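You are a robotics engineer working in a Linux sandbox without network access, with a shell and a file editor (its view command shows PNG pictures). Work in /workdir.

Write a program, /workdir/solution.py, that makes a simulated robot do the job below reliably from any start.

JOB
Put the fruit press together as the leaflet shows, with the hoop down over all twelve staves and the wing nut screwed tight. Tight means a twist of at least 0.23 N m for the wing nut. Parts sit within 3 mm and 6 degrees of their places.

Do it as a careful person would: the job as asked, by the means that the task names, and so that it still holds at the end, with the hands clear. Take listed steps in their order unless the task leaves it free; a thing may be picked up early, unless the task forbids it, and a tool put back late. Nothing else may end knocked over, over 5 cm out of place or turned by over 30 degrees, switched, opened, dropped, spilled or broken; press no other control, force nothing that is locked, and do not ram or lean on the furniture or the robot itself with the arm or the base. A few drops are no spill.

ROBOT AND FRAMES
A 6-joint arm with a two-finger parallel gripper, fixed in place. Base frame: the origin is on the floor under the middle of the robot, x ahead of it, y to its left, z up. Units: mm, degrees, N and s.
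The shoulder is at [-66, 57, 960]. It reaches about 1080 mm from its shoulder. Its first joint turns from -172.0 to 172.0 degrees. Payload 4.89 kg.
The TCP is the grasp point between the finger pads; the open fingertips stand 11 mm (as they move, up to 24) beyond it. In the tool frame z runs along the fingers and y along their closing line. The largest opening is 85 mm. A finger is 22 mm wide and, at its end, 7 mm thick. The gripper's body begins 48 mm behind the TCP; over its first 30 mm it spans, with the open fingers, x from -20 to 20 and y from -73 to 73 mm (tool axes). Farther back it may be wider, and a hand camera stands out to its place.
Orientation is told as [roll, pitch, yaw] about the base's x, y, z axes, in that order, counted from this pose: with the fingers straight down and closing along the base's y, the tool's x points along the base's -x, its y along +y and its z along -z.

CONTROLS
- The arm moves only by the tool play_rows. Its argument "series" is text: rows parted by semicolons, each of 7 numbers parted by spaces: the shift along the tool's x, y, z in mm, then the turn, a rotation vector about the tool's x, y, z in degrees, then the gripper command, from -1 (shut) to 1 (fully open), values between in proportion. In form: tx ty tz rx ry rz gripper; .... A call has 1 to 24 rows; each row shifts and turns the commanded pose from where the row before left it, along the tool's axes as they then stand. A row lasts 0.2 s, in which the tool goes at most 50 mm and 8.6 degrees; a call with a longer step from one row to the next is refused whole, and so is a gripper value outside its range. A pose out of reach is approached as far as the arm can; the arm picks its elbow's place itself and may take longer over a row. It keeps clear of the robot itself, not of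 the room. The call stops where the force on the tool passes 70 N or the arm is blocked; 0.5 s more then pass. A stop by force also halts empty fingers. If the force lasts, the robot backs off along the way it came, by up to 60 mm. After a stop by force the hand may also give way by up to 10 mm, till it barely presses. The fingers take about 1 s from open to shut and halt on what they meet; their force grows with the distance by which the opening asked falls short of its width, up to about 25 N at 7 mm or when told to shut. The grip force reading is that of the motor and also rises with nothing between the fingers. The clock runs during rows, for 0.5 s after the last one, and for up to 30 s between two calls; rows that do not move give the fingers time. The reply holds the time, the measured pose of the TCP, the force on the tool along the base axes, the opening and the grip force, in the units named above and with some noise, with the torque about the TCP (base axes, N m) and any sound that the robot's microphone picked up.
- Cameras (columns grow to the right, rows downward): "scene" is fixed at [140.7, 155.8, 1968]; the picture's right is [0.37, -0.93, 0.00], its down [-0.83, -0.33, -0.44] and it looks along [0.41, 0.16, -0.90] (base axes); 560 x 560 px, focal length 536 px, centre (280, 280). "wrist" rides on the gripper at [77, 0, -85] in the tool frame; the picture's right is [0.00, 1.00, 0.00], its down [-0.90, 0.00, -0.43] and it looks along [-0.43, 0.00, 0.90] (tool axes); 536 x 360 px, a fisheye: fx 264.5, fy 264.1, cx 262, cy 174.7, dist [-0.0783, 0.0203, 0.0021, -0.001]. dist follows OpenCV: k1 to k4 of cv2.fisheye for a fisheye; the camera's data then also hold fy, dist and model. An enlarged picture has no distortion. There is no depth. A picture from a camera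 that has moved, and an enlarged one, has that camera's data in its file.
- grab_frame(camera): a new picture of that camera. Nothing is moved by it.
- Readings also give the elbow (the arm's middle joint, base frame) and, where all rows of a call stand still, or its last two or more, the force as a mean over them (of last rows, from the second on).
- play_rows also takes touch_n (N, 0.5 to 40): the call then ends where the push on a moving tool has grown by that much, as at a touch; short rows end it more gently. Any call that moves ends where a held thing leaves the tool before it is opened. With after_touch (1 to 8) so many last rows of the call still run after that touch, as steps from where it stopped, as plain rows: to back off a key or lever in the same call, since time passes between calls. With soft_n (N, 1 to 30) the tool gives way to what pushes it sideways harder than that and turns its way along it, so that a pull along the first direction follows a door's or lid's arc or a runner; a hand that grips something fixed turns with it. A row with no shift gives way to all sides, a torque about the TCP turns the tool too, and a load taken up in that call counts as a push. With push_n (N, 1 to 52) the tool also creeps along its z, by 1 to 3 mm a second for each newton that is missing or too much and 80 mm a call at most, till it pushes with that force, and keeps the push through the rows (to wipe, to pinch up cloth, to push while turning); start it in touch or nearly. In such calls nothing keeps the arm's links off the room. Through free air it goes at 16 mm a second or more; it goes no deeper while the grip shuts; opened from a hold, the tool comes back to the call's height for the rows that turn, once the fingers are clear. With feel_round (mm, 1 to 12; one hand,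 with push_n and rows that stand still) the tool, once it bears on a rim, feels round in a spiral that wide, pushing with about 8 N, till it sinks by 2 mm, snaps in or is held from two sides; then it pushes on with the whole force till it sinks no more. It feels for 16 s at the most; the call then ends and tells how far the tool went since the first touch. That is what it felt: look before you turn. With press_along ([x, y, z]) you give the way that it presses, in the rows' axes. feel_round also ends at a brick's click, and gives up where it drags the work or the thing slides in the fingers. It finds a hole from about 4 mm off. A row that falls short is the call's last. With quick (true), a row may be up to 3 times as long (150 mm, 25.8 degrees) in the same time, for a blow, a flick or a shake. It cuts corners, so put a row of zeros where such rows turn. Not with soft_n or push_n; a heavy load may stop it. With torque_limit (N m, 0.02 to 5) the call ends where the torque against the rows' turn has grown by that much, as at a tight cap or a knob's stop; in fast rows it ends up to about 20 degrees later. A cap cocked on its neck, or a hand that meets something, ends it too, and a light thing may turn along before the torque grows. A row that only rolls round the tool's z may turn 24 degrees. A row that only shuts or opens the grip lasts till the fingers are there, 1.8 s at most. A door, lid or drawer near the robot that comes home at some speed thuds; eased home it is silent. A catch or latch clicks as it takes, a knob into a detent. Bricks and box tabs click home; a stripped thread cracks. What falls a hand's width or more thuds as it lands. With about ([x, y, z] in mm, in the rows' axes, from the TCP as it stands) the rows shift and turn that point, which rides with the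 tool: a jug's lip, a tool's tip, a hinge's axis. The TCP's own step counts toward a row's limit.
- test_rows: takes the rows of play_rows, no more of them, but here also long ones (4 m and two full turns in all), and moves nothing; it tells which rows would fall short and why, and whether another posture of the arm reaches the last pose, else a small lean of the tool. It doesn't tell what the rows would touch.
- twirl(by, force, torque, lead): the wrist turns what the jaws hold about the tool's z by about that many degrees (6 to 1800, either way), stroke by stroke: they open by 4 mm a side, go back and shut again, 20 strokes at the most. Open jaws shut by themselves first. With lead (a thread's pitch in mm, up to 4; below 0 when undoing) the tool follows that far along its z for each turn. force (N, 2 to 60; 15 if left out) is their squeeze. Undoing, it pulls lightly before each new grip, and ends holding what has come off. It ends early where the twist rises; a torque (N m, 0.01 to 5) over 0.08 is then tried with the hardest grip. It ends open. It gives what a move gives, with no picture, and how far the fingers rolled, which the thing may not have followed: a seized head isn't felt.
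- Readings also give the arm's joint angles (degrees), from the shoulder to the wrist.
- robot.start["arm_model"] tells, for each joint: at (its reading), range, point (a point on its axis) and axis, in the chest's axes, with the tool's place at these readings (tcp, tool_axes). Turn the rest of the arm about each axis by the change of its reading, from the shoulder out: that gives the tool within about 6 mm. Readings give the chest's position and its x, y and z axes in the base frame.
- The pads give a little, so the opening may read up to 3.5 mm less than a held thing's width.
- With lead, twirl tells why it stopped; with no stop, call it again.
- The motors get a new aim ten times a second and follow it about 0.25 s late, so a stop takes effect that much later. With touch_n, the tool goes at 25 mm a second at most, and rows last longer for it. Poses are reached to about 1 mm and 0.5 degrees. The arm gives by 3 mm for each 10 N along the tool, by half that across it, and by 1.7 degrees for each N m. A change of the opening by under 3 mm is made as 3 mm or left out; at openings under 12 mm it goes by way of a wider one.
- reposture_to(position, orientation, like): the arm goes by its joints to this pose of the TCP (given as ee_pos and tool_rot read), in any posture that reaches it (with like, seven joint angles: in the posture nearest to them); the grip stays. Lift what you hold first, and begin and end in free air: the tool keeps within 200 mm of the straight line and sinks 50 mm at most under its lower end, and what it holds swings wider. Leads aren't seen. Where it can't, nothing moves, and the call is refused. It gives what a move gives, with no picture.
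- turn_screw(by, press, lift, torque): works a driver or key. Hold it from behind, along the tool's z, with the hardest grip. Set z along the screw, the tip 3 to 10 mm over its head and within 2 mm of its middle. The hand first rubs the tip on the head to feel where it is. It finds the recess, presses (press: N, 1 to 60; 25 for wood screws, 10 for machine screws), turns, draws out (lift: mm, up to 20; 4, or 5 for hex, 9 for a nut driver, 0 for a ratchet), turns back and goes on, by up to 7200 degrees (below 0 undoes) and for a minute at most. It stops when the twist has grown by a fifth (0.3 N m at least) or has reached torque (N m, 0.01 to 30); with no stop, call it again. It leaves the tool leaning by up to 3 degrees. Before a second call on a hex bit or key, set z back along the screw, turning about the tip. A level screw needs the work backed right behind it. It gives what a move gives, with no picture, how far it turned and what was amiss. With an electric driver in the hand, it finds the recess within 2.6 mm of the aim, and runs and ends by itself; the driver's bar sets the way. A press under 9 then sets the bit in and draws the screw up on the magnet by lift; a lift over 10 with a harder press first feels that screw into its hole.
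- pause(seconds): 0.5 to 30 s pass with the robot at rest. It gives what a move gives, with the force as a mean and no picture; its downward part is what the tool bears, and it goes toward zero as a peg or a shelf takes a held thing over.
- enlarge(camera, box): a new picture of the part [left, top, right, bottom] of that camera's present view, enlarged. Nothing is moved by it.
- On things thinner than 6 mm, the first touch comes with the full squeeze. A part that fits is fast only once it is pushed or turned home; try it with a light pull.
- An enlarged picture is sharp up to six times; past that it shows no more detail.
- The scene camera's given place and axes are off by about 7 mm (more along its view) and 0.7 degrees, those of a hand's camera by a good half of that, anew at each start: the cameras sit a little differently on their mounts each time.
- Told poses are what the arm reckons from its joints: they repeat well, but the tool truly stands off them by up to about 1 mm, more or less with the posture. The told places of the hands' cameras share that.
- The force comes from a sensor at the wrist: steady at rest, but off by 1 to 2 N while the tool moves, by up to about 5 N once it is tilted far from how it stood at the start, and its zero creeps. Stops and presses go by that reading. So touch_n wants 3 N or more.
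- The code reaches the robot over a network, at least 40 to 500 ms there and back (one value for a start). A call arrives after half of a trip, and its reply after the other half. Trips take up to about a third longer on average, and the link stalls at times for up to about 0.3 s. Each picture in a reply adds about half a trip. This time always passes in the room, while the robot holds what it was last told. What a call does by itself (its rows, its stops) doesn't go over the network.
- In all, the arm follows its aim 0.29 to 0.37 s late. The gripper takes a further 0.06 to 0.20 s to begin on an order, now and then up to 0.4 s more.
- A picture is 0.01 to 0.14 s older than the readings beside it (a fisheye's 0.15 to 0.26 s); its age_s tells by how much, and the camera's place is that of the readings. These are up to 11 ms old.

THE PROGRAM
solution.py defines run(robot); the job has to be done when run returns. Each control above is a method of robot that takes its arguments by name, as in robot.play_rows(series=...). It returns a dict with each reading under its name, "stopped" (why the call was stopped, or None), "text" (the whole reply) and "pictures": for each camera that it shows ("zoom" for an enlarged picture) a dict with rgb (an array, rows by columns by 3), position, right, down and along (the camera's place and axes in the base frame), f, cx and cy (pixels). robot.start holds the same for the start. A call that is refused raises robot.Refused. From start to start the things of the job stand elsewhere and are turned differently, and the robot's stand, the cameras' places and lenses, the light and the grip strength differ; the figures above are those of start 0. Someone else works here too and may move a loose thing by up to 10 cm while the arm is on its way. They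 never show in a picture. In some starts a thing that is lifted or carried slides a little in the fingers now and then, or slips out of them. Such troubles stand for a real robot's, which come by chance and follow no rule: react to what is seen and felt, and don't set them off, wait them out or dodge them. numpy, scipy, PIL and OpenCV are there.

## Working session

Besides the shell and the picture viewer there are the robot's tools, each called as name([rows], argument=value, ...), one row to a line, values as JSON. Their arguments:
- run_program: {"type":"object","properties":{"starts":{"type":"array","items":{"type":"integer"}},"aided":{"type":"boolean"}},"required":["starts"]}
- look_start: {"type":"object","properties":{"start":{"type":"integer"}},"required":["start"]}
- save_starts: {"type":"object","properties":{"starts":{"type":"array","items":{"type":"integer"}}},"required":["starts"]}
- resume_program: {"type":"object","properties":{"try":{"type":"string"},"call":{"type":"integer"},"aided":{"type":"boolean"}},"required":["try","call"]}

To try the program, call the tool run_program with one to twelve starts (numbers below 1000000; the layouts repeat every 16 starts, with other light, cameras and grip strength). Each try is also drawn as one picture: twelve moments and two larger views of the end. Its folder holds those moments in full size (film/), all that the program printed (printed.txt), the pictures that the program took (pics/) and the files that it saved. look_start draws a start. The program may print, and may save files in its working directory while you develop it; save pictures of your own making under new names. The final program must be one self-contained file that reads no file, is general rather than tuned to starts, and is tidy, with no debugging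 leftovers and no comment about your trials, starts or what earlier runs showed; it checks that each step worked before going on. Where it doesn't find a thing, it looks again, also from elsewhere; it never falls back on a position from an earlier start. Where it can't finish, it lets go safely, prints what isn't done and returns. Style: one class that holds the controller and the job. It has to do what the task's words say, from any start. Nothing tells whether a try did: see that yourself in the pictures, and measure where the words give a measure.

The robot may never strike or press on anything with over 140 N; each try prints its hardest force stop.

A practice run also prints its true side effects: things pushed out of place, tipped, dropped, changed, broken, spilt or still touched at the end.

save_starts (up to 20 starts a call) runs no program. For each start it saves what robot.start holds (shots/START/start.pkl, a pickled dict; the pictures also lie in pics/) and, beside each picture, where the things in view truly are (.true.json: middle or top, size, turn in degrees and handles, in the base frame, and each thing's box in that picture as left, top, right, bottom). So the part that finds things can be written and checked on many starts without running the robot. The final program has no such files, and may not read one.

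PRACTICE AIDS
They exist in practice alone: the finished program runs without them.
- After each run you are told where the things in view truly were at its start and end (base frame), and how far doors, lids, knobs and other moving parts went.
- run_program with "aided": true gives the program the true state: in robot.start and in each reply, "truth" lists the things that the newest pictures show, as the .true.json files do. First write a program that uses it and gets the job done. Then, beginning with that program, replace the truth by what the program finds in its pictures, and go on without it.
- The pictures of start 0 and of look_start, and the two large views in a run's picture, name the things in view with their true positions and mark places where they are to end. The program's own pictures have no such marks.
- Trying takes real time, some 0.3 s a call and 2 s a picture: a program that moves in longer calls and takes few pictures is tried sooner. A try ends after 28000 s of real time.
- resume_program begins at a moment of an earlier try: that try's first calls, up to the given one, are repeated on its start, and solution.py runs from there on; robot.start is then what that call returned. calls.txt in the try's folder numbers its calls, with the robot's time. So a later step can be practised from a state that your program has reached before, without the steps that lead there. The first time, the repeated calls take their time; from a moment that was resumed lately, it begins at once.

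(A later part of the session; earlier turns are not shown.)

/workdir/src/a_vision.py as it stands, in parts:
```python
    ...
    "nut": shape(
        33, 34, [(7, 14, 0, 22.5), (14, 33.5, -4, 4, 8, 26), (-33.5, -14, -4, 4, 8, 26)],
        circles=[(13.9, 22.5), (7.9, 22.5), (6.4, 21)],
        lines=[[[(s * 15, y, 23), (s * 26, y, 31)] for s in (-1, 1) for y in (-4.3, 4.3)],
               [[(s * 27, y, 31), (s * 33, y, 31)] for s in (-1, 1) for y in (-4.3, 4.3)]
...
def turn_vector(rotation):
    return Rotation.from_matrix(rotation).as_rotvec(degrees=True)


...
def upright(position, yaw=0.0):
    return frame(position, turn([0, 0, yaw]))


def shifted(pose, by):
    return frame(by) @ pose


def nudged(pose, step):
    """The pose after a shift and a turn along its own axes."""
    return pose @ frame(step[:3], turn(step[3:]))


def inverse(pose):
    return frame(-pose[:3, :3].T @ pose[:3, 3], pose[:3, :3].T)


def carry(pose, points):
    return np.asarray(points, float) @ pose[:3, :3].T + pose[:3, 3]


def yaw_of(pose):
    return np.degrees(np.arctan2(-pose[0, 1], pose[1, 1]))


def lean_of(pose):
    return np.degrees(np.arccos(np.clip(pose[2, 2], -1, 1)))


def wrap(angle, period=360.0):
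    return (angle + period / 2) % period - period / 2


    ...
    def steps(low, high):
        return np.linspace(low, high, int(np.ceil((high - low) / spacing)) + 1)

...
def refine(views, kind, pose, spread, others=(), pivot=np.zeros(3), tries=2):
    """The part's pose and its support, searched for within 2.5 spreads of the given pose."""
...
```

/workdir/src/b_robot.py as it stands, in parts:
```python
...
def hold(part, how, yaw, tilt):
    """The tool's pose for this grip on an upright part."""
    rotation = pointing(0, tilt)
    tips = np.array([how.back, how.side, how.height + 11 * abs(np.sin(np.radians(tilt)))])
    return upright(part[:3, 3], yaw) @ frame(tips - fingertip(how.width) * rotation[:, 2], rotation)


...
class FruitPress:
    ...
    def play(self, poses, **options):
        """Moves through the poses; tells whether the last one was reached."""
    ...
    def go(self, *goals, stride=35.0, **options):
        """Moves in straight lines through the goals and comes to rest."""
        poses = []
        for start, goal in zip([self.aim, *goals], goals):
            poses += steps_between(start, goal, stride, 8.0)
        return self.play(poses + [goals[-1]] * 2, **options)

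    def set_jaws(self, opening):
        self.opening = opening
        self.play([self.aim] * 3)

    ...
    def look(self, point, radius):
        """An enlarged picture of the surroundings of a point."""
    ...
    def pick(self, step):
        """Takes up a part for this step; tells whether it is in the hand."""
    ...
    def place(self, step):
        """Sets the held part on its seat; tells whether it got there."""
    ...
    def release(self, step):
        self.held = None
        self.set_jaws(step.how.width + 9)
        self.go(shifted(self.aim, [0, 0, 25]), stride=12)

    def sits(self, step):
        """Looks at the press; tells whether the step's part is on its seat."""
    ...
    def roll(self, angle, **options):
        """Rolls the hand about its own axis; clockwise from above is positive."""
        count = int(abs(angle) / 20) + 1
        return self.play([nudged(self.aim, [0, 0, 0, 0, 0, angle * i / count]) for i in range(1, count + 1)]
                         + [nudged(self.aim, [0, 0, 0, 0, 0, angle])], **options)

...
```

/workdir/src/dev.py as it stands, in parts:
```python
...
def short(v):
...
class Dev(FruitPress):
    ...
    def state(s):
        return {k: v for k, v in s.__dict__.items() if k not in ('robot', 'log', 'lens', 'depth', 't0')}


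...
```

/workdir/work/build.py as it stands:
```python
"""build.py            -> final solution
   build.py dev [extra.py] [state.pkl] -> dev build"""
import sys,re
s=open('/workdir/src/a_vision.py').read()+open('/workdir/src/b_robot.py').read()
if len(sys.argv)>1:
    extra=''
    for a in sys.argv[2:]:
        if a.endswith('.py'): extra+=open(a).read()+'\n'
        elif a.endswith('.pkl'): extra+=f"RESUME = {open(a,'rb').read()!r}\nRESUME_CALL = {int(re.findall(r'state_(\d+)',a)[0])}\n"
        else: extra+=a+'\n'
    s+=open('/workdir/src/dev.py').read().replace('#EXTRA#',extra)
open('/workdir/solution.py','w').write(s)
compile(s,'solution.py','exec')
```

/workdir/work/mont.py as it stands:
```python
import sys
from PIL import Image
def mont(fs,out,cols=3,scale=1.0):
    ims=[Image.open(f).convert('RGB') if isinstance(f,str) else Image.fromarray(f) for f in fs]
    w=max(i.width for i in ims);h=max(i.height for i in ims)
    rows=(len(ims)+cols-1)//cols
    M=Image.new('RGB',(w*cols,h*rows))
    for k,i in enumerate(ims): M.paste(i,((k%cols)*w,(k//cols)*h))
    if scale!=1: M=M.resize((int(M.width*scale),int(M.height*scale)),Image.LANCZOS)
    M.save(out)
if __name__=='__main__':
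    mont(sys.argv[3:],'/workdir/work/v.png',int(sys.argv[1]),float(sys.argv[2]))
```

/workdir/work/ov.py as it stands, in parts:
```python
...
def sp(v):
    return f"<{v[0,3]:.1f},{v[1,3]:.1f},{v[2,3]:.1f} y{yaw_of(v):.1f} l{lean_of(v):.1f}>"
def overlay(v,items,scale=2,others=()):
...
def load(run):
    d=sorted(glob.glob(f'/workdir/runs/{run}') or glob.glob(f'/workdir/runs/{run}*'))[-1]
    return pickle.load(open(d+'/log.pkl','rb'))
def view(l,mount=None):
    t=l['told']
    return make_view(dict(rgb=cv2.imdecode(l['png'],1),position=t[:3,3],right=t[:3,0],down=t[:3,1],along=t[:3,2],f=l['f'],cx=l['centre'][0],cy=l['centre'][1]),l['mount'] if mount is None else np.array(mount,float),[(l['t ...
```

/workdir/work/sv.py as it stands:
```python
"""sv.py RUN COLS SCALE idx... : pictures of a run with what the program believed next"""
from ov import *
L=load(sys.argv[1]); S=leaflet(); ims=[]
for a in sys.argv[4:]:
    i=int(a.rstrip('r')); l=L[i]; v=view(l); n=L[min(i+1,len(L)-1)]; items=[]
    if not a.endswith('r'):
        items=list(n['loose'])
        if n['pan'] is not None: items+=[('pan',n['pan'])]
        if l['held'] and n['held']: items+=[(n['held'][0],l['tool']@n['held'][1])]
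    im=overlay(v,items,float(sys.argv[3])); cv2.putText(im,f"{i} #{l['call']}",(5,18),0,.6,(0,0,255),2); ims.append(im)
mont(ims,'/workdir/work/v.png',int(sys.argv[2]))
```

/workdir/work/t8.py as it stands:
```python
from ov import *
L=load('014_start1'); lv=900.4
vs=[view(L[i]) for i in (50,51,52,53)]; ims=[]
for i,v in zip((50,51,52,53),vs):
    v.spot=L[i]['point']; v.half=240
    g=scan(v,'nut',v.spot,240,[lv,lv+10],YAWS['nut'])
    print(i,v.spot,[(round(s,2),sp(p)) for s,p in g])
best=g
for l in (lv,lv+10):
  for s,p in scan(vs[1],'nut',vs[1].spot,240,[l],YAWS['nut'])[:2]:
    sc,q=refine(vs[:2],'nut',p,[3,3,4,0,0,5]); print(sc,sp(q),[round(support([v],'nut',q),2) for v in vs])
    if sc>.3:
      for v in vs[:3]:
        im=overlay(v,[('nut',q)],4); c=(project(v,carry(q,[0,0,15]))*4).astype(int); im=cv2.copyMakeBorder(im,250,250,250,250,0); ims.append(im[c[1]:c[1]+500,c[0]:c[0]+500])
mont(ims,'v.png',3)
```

View /workdir/work/v.png

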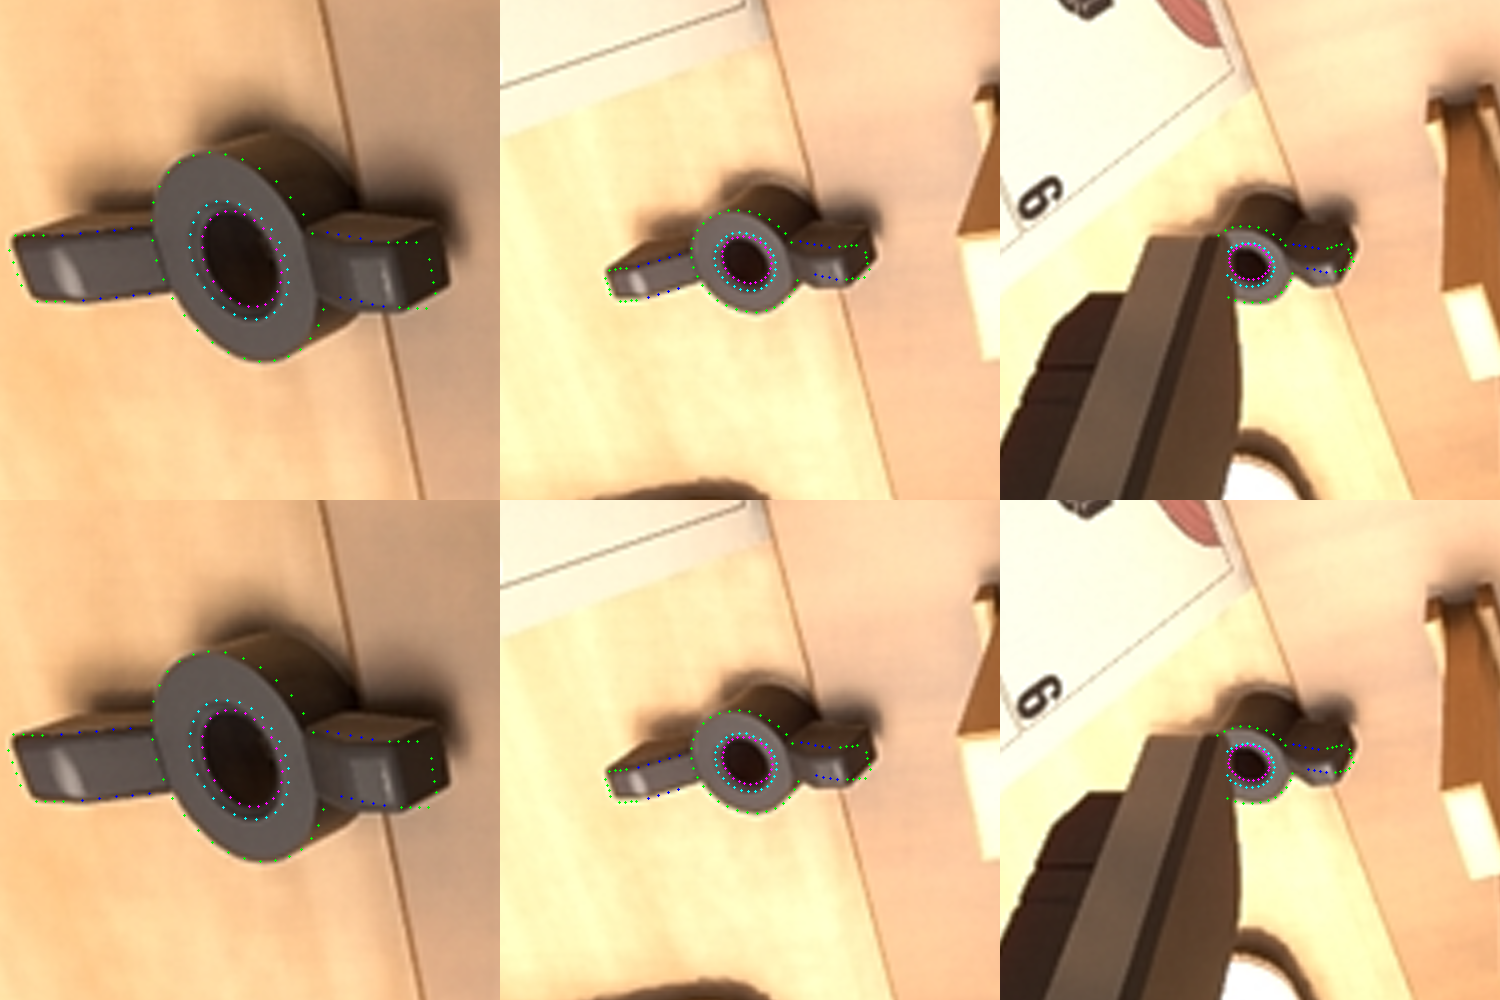

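```bash
cd /workdir && python - <<'EOF'
p='/workdir/src/a_vision.py'
s=open(p).read()
s=s.replace('''        circles=[(13.9, 22.5), (7.9, 22.5), (6.4, 21)],
''','''        circles=[(13.9, 22.5), (7.9, 22.5), (6.4, 21), (14.1, 0.3)], sides=[(14.1, 2, 20)],
''')
open(p,'w').write(s)
EOF
cd work && python t8.py | tail -4; cd ..
cat > work/x_nut.py <<'EOF'
def MAIN(d):
    st = d.steps[18]; d.seated = d.steps[:2] + d.steps[15:18]
    d.place(st); d.release(st); d.seated.append(st)
    d.loose.append(SimpleNamespace(kind='nut', pose=upright([773, 516, 900.4], 0), score=.5)); d.back_edge = 800
    st = d.steps[19]
    for _ in range(3):
        if d.pick(st): break
    d.place(st)
    pickle.dump(d.state(), open(f'state_{d.robot.n:04d}.pkl', 'wb'))
    d.held = None
    if lean_of(d.tool) < 175:
        d.set_jaws(44); d.go(shifted(d.aim, [0, 0, 50]))
        v = d.look(carry(d.pan, [0, 0, 225]), 60)
        sc, nut = refine([v], 'nut', d.pan @ upright([0, 0, 208.7], yaw_of(d.tool) - yaw_of(d.pan)), [1, 1, 2, 2, 2, 3]); print(sc, short(nut))
        goal = hold(nut, st.how, yaw_of(nut), 0)
        d.go(shifted(goal, [0, 0, 40])); d.go(goal, touch_n=5); d.set_jaws(0)
    for k in range(14):
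        z0 = d.tool[2, 3]; y0 = yaw_of(d.tool)
        ok = d.roll(180 if k else 90, push_n=4, torque_limit=0.3)
        print('stroke', k, ok, 'dz', d.tool[2, 3] - z0, 'turn', wrap(y0 - yaw_of(d.tool) - 90) + 90, d.robot.last['text'].replace('\n', ' | ')[:900])
        if not ok: break
        d.aim = d.tool
        d.set_jaws(80); d.aim = d.tool
        d.roll(-180)
        d.set_jaws(0)
        print('   regrip', short(d.tool), d.width, d.force, d.moment.tolist())
    d.set_jaws(60); d.go(shifted(d.aim, [0, 0, 40]))
    d.seated.append(st); d.sits(st)
EOF
python work/build.py dev work/x_nut.py runs/014_start1/state_0119.pkl && echo ok
```

```text
0.3864289428829601 <773.0,515.6,899.5 y-1.3 l0.0> [0.44, 0.33, 0.21, 0.32]
0.17821489140198063 <574.1,597.7,903.0 y107.2 l0.0> [0.11, 0.25, -0.03, 0.0]
0.38046015888830886 <772.2,515.2,901.6 y-1.3 l0.0> [0.43, 0.33, 0.24, 0.33]
0.1940504736537701 <576.4,591.8,912.2 y108.6 l0.0> [0.13, 0.26, -0.0, 0.0]
ok
```

resume_program(try="014_start1", call=119)

```text
start 1: the program ran to its end; ended at 446 s after 69 calls; force stops 0; side effects: none; picture: runs/015_start1/film.png
truly, at the start (base frame, mm): fruit press pan middle [570.0, 238.0, 1008.0], turned -93.0 degrees; beech stave middle [515.0, 612.0, 962.0], turned -90.0 degrees; beech stave middle [515.0, 555.0, 962.0], turned -90.0 degrees; beech stave middle [515.0, 498.0, 962.0], turned -90.0 degrees; beech stave middle [575.0, 612.0, 962.0], turned -90.0 degrees; beech stave middle [575.0, 555.0, 962.0], turned -90.0 degrees; beech stave middle [575.0, 498.0, 962.0], turned -90.0 degrees; beech stave middle [635.0, 612.0, 962.0], turned -90.0 degrees; beech stave middle [635.0, 555.0, 962.0], turned -90.0 degrees; beech stave middle [635.0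, 498.0, 962.0], turned -90.0 degrees; beech stave middle [695.0, 612.0, 962.0], turned -90.0 degrees; beech stave middle [695.0, 555.0, 962.0], turned -90.0 degrees; beech stave middle [695.0, 498.0, 962.0], turned -90.0 degrees; strainer disc middle [517.0, 43.0, 919.0], turned -90.0 degrees; pressing ram middle [526.0, -102.0, 955.0], turned 77.0 degrees; basket hoop middle [673.0, -71.0, 924.0], turned -90.0 degrees
truly, at the end (base frame, mm): fruit press pan middle [570.0, 238.0, 1008.0], turned -93.0 degrees; beech stave middle [515.0, 612.0, 962.0], turned -90.0 degrees; beech stave middle [515.0, 555.0, 962.0], turned -90.0 degrees; beech stave middle [515.0, 498.0, 962.0], turned -90.0 degrees; beech stave middle [575.0, 612.0, 962.0], turned -90.0 degrees; beech stave middle [575.0, 555.0, 962.0], turned -90.0 degrees; beech stave middle [575.0, 498.0, 962.0], turned -90.0 degrees; beech stave middle [635.0, 612.0, 962.0], turned -90.0 degrees; beech stave middle [635.0, 555.0, 962.0], turned -90.0 degrees; beech stave middle [635.0, 498.0, 962.0], turned -90.0 degrees; beech stave middle [695.0, 612.0, 962.0], turned -90.0 degrees; beech stave middle [695.0, 555.0, 962.0], turned -90.0 degrees; beech stave middle [695.0, 498.0, 962.0], turned -90.0 degrees; strainer disc middle [581.0, 237.0, 951.0], turned -56.0 degrees; pressing ram middle [581.0, 237.0, 990.0], turned 103.0 degrees; basket hoop middle [673.0, -71.0, 924.0], turned -90.0 degrees
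ue
stroke 7 True dz 0.20000000000004547 turn 179.79965093290906 time: 416.7 | ee_pos: [580.5, 237.2, 1122.9] | tool_rot: [-0.2, 0.1, -83.2] | force: [2.4, -5.1, 3.6] | moment: [0.04, -0.15, 0.08] | gripper_width: 27.7 | gripper_force: 21.5 | joint angles: [10.9, 8.8, 0.0, 83.4, 92.0, 89.9, 94.2] | elbow: [122.9, 18.9, 1380.0] | joints allow a turn about the tool's z of: [80.0, -270.0] | chest position: [-0.1, -0.1, 959.9] | chest axes: [[1.0, 0.0, 0.0], [0.0, 1.0, 0.0002], [0.0, -0.0002, 1.0]]
#178 roll(-180) = True
   regrip <580.5,238.9,1122.9 y96.4 l0.4> 27.7 [3.7 0.9 4.1] [-0.01, -0.12, -0.01]
  #180 t429 play{'push_n': 4, 'torque_limit': 0.3} n11 ok=True <580.4,237.4,1122.8 y-83.4 l0.1> err[ 0.   0.2 -0.1][ 0.2  0.1 -0.1] F[ 4.6 -2.   4. ] M[-0.14 -0.07 0.11] w27.7
#180 roll(180) = True
stroke 8 True dz -0.10000000000013642 turn 179.80069812673867 time: 428.8 | ee_pos: [580.4, 237.4, 1122.8] | tool_rot: [0.1, 0.0, -83.4] | force: [4.6, -2.0, 4.0] | moment: [-0.14, -0.07, 0.11] | gripper_width: 27.7 | gripper_force: 21.1 | joint angles: [11.0, 8.7, 0.0, 83.6, 92.4, 90.0, 94.4] | elbow: [122.1, 19.1, 1379.9] | joints allow a turn about the tool's z of: [80.0, -270.0] | chest position: [0.0, -0.0, 959.9] | chest axes: [[1.0, 0.0, -0.0001], [0.0, 1.0, 0.0001], [0.0001, -0.0001, 1.0]]
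#182 roll(-180) = True
   regrip <580.4,237.9,1122.8 y96.4 l0.0> 27.7 [ 1.7 -2.1  4.4] [-0.04, -0.1, 0.02]
      #184 play_rows stopped=stopped in row 4: the torque grew by the amount asked; the commanded pose is now the measured one {}
  #184 t439 play{'push_n': 4, 'torque_limit': 0.3} n11 ok=False <580.4,238.0,1122.8 y43.3 l0.2> err[ 0.1  0.5 -0.1][ -0.1  -0.4 126.8] F[ 1.  -0.4  0.2] M[0.10 0.10 -0.13] w27.7
#184 roll(180) = False
stroke 9 False dz 0.0 turn 53.100349067090946 time: 439.1 | ee_pos: [580.4, 238.0, 1122.8] | tool_rot: [0.2, 0.1, 43.3] | force: [1.0, -0.4, 0.2] | moment: [0.1, 0.1, -0.13] | gripper_width: 27.7 | gripper_force: 22.0 | joint angles: [11.0, 8.8, 0.0, 83.4, 92.0, 89.9, -32.4] | elbow: [123.1, 19.0, 1380.1] | joints allow a turn about the tool's z of: [200.0, -140.0] | chest position: [-0.1, 0.1, 959.9] | chest axes: [[1.0, 0.0, 0.0], [0.0, 1.0, 0.0], [0.0, 0.0, 1.0]] | stopped in row 4: the torque grew by the amount asked; the commanded pose is now the measured one
  #188 track_pan(view8) = True  pan<580.3,238.3,900.3 y176.5 l0.0> s[0.76]
#188 sits(wing nut) = [0.51,<-0.0,-0.2,1.7 y0.0 l0.0>]
END real 499.67097878456116 sim 445.3 calls 188 pics 9
```

```bash
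cd /workdir && cat runs/015_start1/printed.txt | grep -v "^stroke\|roll(" | cut -c1-200 ; grep ^stroke runs/015_start1/printed.txt | cut -c1-70;  python work/sv.py 015_start1 3 1 3 4 5 6 7 8
```

```text
#120 t0 real1 > place(washer)
  #120 seat_yaw(washer) = 195
  #122 measure_held() = True s[0.91,0.89,0.40] moved<-0.2,0.8,-0.2 y-0.0 l0.1>[ 0.   0.1 -0. ] w38.0
  #123 track_pan(view1) = True  pan<580.5,238.3,900.2 y176.8 l0.0> s[0.79]
    #125 t294 play{'touch_n': 6} n4 ok=False <580.6,237.3,1113.9 y11.8 l0.3> err[ 0.3 -0.4 15. ][ 0.1  0.  -0.1] F[0.6 0.2 0. ] M[0.00 -0.01 0.01] w38.0
  #125 lower(washer,195) = True gap-0.0
#125 place(washer) = True
#127 release(washer) = None
#127 t298 real25 > pick(wing nut)
    #129 review(nut<772.1,515.5,900.3 y-1.4 l0.0>s0.50) = view2
  #129 find(nut) = [nut<772.1,515.5,900.3 y-1.4 l0.0>s0.50,view2]
  #129 grips_on(nut<772.1,515.5,900.3 y-1.4 l0.0>s0.50,wing nut) = [[-1.44,15],[-1.44,25]]
  #133 t311 play{'touch_n': 5} n4 ok=True <765.3,516.5,930.3 y0.5 l15.0> err[-0.5  1.1 -0.2][ 0.2 -0.   0.3] F[ 0.4 -0.4 -0.7] M[0.06 0.04 0.01] w44.8
#135 pick(wing nut) = True
#135 t315 real41 > place(wing nut)
  #135 seat_yaw(wing nut) = 195
  #137 measure_held() = True s[0.43,0.28,0.23] moved<-0.3,1.0,0.4 y-0.5 l4.8>[-0.   4.8 -0.5] w28.1
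  #138 track_pan(view5) = True  pan<580.3,237.9,900.6 y176.8 l0.0> s[0.80]
    #140 t324 play{'touch_n': 6} n4 ok=False <572.2,236.3,1138.1 y12.8 l20.2> err[ 0.5  0.3 24.7][-0.3  0.4  0.3] F[ 1.5 -0.1 -0.1] M[-0.01 0.11 -0.01] w28.1
    #141 measure_held() = True s[0.40,0.27,0.18] moved<0.0,0.0,0.1 y-0.0 l0.0>[-0. -0.  0.] w28.1
  #141 lower(wing nut,195) = True gap9.9
#141 place(wing nut) = True
0.7626595398645601 <580.3,238.0,1108.8 y6.6 l0.2>
#146 t334 play{'touch_n': 5} n4 ok=True <579.5,238.8,1136.9 y6.5 l0.5> err[-0.8  0.8  0.2][ 0.3 -0.4 -0.1] F[ 0.1  0.1 -0.7] M[0.00 0.00 0.02] w44.5
  #148 t338 play{'push_n': 4, 'torque_limit': 0.3} n6 ok=True <580.3,239.0,1136.4 y-83.5 l0.3> err[-0.   1.  -0.3][ 0.  -0.3 -0.1] F[5.5 1.7 3.7] M[-0.06 0.11 0.02] w28.1
   regrip <580.5,238.5,1134.9 y96.5 l0.4> 28.1 [ 3.2  0.8 -0.3] [-0.04, -0.04, 0.0]
  #152 t349 play{'push_n': 4, 'torque_limit': 0.3} n11 ok=True <580.4,237.4,1133.7 y-83.3 l0.3> err[ 0.2 -1.6 -2.7][-0.1  0.   0.2] F[ 5.  -2.   3.7] M[-0.14 0.02 0.03] w28.1
   regrip <580.6,238.7,1131.8 y96.6 l0.3> 28.1 [ 3.5  1.2 -0.2] [-0.09, -0.05, 0.01]
  #156 t360 play{'push_n': 4, 'torque_limit': 0.3} n11 ok=True <580.5,237.4,1130.6 y-83.6 l0.1> err[ 0.1  0.  -3.1][ 0.1  0.2 -0.3] F[ 5.2 -2.6  3. ] M[-0.05 -0.05 0.02] w28.1
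   regrip <580.4,238.8,1128.6 y96.5 l0.1> 28.1 [4.4 1.1 0. ] [-0.02, -0.03, 0.01]
  #160 t372 play{'push_n': 4, 'torque_limit': 0.3} n11 ok=True <580.7,237.1,1127.7 y-83.4 l0.2> err[ 0.2 -0.3 -2.9][-0.3  0.   0.2] F[ 3.5 -4.2  3.5] M[-0.18 -0.05 0.03] w28.1
   regrip <580.3,238.8,1125.8 y96.4 l0.2> 28.1 [ 2.7  0.6 -0.1] [0.0, -0.07, 0.01]
  #164 t383 play{'push_n': 4, 'torque_limit': 0.3} n11 ok=True <580.8,237.0,1124.8 y-83.4 l0.1> err[ 0.1 -0.2 -2.8][ 0.2 -0.   0. ] F[ 3.2 -3.9  5.7] M[-0.26 -0.11 0.04] w28.1
   regrip <580.3,238.8,1122.8 y96.5 l0.4> 27.7 [3.4 0.8 1.4] [-0.07, 0.02, -0.02]
  #168 t394 play{'push_n': 4, 'torque_limit': 0.3} n11 ok=True <580.7,237.2,1122.6 y-83.4 l0.1> err[ 0.   0.1 -2.2][-0.1  0.1 -0. ] F[ 3.7 -5.1  3.6] M[-0.05 -0.03 0.03] w28.1
   regrip <580.3,238.8,1122.7 y96.5 l0.3> 28.1 [4.2 1.3 3.7] [-0.02, -0.03, 0.02]
  #172 t406 play{'push_n': 4, 'torque_limit': 0.3} n11 ok=True <580.7,237.4,1122.7 y-83.2 l0.1> err[0.1 0.2 0.2][-0.  -0.1  0.2] F[ 2.1 -5.   3.3] M[-0.11 -0.14 0.07] w27.7
   regrip <580.3,239.0,1122.7 y96.6 l0.1> 27.7 [3.5 0.6 4.7] [0.02, 0.09, 0.0]
  #176 t417 play{'push_n': 4, 'torque_limit': 0.3} n11 ok=True <580.5,237.2,1122.9 y-83.2 l0.2> err[-0.2 -0.2  0.1][-0.2 -0.   0. ] F[ 2.4 -5.1  3.6] M[0.04 -0.15 0.08] w27.7
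   regrip <580.5,238.9,1122.9 y96.4 l0.4> 27.7 [3.7 0.9 4.1] [-0.01, -0.12, -0.01]
  #180 t429 play{'push_n': 4, 'torque_limit': 0.3} n11 ok=True <580.4,237.4,1122.8 y-83.4 l0.1> err[ 0.   0.2 -0.1][ 0.2  0.1 -0.1] F[ 4.6 -2.   4. ] M[-0.14 -0.07 0.11] w27.7
   regrip <580.4,237.9,1122.8 y96.4 l0.0> 27.7 [ 1.7 -2.1  4.4] [-0.04, -0.1, 0.02]
      #184 play_rows stopped=stopped in row 4: the torque grew by the amount asked; the commanded pose is now the measured one {}
  #184 t439 play{'push_n': 4, 'torque_limit': 0.3} n11 ok=False <580.4,238.0,1122.8 y43.3 l0.2> err[ 0.1  0.5 -0.1][ -0.1  -0.4 126.8] F[ 1.  -0.4  0.2] M[0.10 0.10 -0.13] w27.7
  #188 track_pan(view8) = True  pan<580.3,238.3,900.3 y176.5 l0.0> s[0.76]
#188 sits(wing nut) = [0.51,<-0.0,-0.2,1.7 y0.0 l0.0>]
END real 499.67097878456116 sim 445.3 calls 188 pics 9
stroke 0 True dz -0.5 turn 89.89825468581213 time: 337.8 | ee_pos: [58
stroke 1 True dz -1.2000000000000455 turn 179.80052360807963 time: 349
stroke 2 True dz -1.2000000000000455 turn 180.20052360329476 time: 360
stroke 3 True dz -0.8999999999998636 turn 179.89982546592285 time: 371
stroke 4 True dz -1.0 turn 179.79965093290912 time: 382.9 | ee_pos: [5
stroke 5 True dz -0.20000000000004547 turn 179.90104719701947 time: 39
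stroke 6 True dz 0.0 turn 179.700349063901 time: 405.6 | ee_pos: [580.
stroke 7 True dz 0.20000000000004547 turn 179.79965093290906 time: 416
stroke 8 True dz -0.10000000000013642 turn 179.80069812673867 time: 42
stroke 9 False dz 0.0 turn 53.100349067090946 time: 439.1 | ee_pos: [5
```

View /workdir/work/v.png

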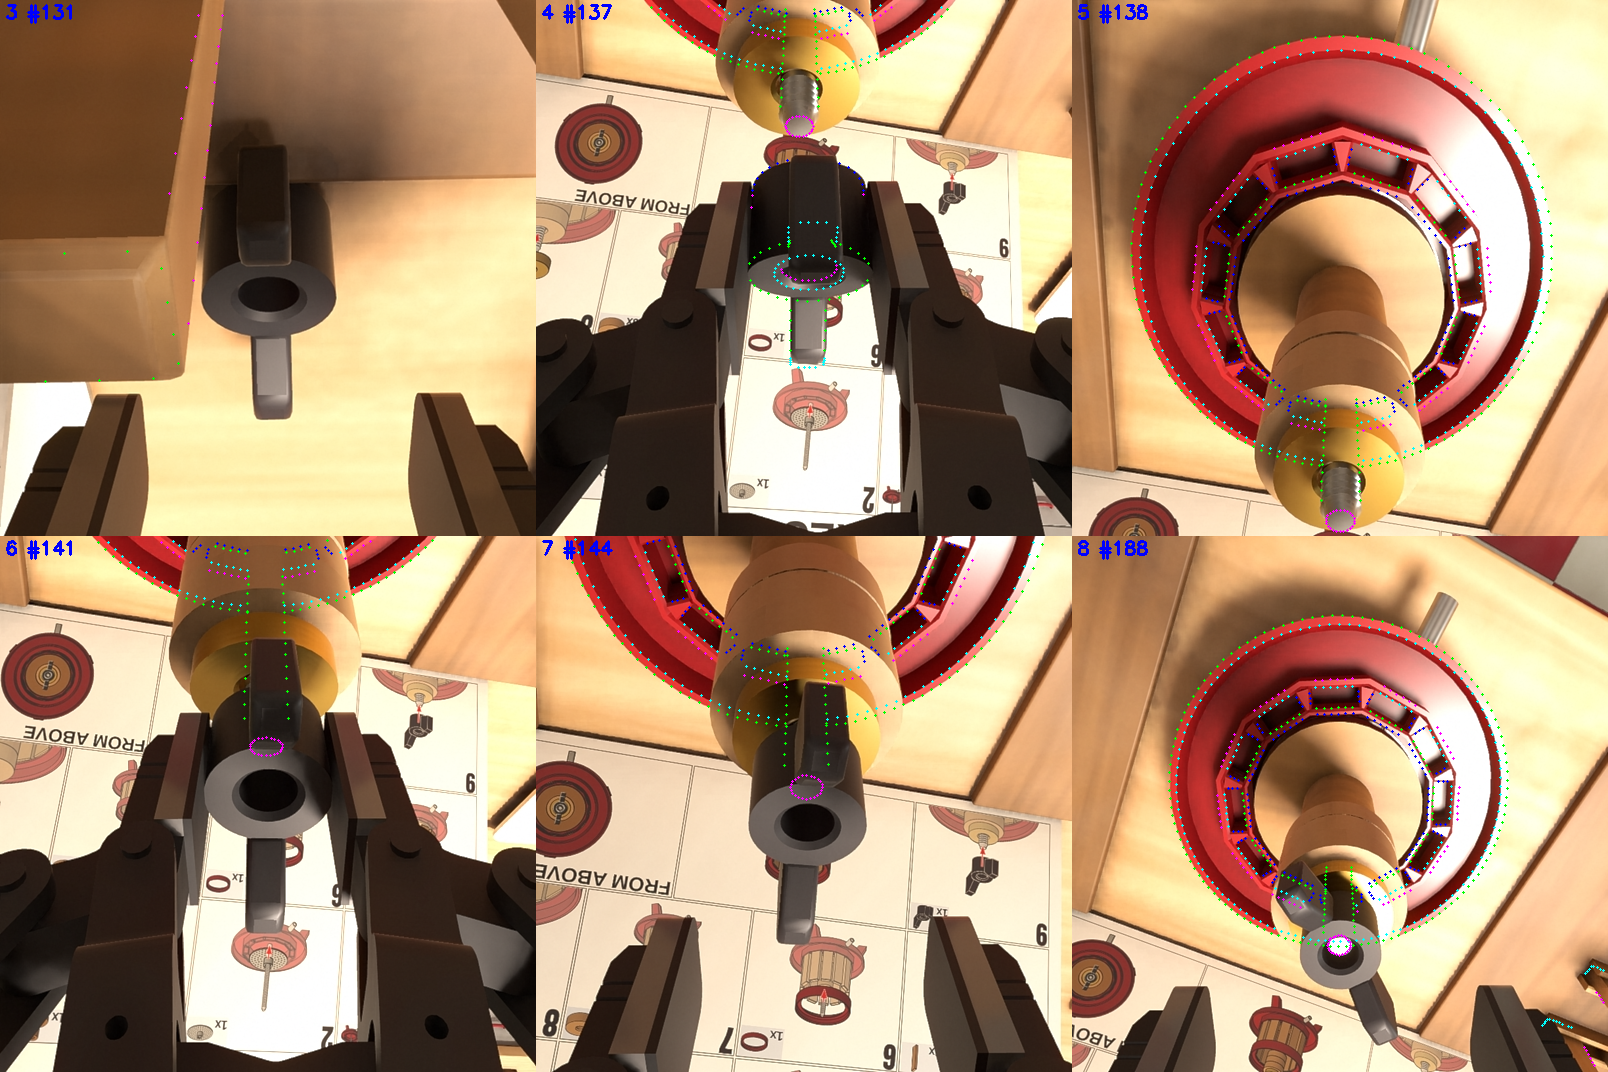

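```bash
cd /workdir
python - <<'EOF'
p='/workdir/src/a_vision.py'
s=open(p).read()
s=s.replace('''        33, 34, [(7, 14, 0, 22.5), (14, 33.5, -4, 4, 8, 26), (-33.5, -14, -4, 4, 8, 26)],
''','''        33, 34, [(7, 14, 0, 22.5), (14, 33.5, -4, 4, 8, 22.5), (-33.5, -14, -4, 4, 8, 22.5),
                 (25, 33.5, -4, 4, 20, 30.4), (-33.5, -25, -4, 4, 20, 30.4)],
''')
open(p,'w').write(s)
EOF
cd work && cat > t9.py <<'EOF'
from ov import *
ims=[]
for run,i in (('015_start1',4),('013_start0',24)):
    L=load(run); l=L[i]; v=view(l); h=l['held'][1]; pose=l['tool']@h
    s,p=refine([v],'nut',pose,[1.5,.7,2,.7,2,3],(),carry(inverse(h),[0,0,15]))
    d=inverse(pose)@p; print(s,d[:3,3],turn_vector(d[:3,:3])); ims.append(overlay(v,[('nut',p)],1.5))
L=load('015_start1')
for i,pose in ((3,upright([772.1,515.5,900.3],-1)),(7,upright([580.3,238,1108.8],6.6)),(8,upright([580.3,238,1099.3],43)),(2,upright([772.1,515.5,900.3],-1))):
    v=view(L[i]); s,p=refine([v],'nut',pose,[1.5,1.5,1,0,0,3]); print(s,sp(p)); ims.append(overlay(v,[('nut',p)],1.5))
mont(ims,'v.png',3)
EOF
python t9.py; cd ..
cat > work/x_nut2.py <<'EOF'
def MAIN(d):
    st = d.steps[18]; d.seated = d.steps[:2] + d.steps[15:18]
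    d.place(st); d.release(st); d.seated.append(st)
    d.loose.append(SimpleNamespace(kind='nut', pose=upright([773, 516, 900.4], 0), score=.5)); d.back_edge = 800
    st = d.steps[19]
    for _ in range(3):
        if d.pick(st): break
    d.place(st)
    d.held = None
    d.set_jaws(44); d.go(shifted(d.aim, [0, 0, 50]))
    v = d.look(carry(d.pan, [0, 0, 225]), 60)
    sc, nut = refine([v], 'nut', d.pan @ upright([0, 0, 208.7], yaw_of(d.tool) - yaw_of(d.pan)), [1, 1, 2, 2, 2, 3]); print(sc, short(nut))
    goal = hold(upright([*nut[:2, 3], d.level + 203]), st.how, yaw_of(nut), 0)
    d.go(shifted(goal, [0, 0, 40])); d.go(goal, touch_n=5); d.set_jaws(0)
    def stroke(angle, per, down, **o):
        n = int(np.ceil(abs(angle) / per))
        return d.play([nudged(d.aim, [0, 0, down * i / n, 0, 0, angle * i / n]) for i in range(1, n + 1)], **o)
    for k in range(14):
        y0 = yaw_of(d.tool)
        ok = stroke(180 if k else 90, 12, 2, torque_limit=0.12)
        print('stroke', k, ok, 'turn', wrap(y0 - yaw_of(d.tool) - 90) + 90)
        if not ok: break
        d.set_jaws(80); stroke(-180, 22, -2); d.set_jaws(0)
    def show(tag): print(tag, f"yaw {yaw_of(d.tool):.1f} Mz {d.moment[2]:.2f} F {d.force} w {d.width}")
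    show('stop'); d.set_jaws(36); show('open'); d.set_jaws(0); show('shut')
    for k in range(40):
        stroke(2, 1, 0); show('fwd')
        if d.moment[2] > 0.42: break
    d.play([d.aim] * 5); show('hold')
    d.set_jaws(36); show('open'); d.set_jaws(0); show('shut')
    for k in range(8):
        stroke(-1.5, 1, 0); show('back')
    for k in range(45):
        stroke(3, 1.5, 0); show('fwd')
        if d.moment[2] > 1.6 or 'crack' in d.robot.last['text']: break
    d.set_jaws(60); d.go(shifted(d.aim, [0, 0, 40]))
    d.seated.append(st); d.sits(st)
EOF
python work/build.py dev work/x_nut2.py runs/014_start1/state_0119.pkl && echo ok
```

```text
0.4341320629950694 [-0.4  1.   0.5] [-0.   4.7 -0.5]
0.7229890645186033 [ 0.5  0.9 -0.4] [ 0.  -0.1 -0. ]
0.5030113063932895 <772.0,515.3,901.0 y0.2 l0.0>
0.7569839897764472 <580.3,238.0,1108.8 y6.1 l0.0>
0.6446350841972828 <580.9,238.7,1100.2 y50.6 l0.0>
0.26871009647963423 <772.6,516.2,900.3 y-4.3 l0.0>
ok
```

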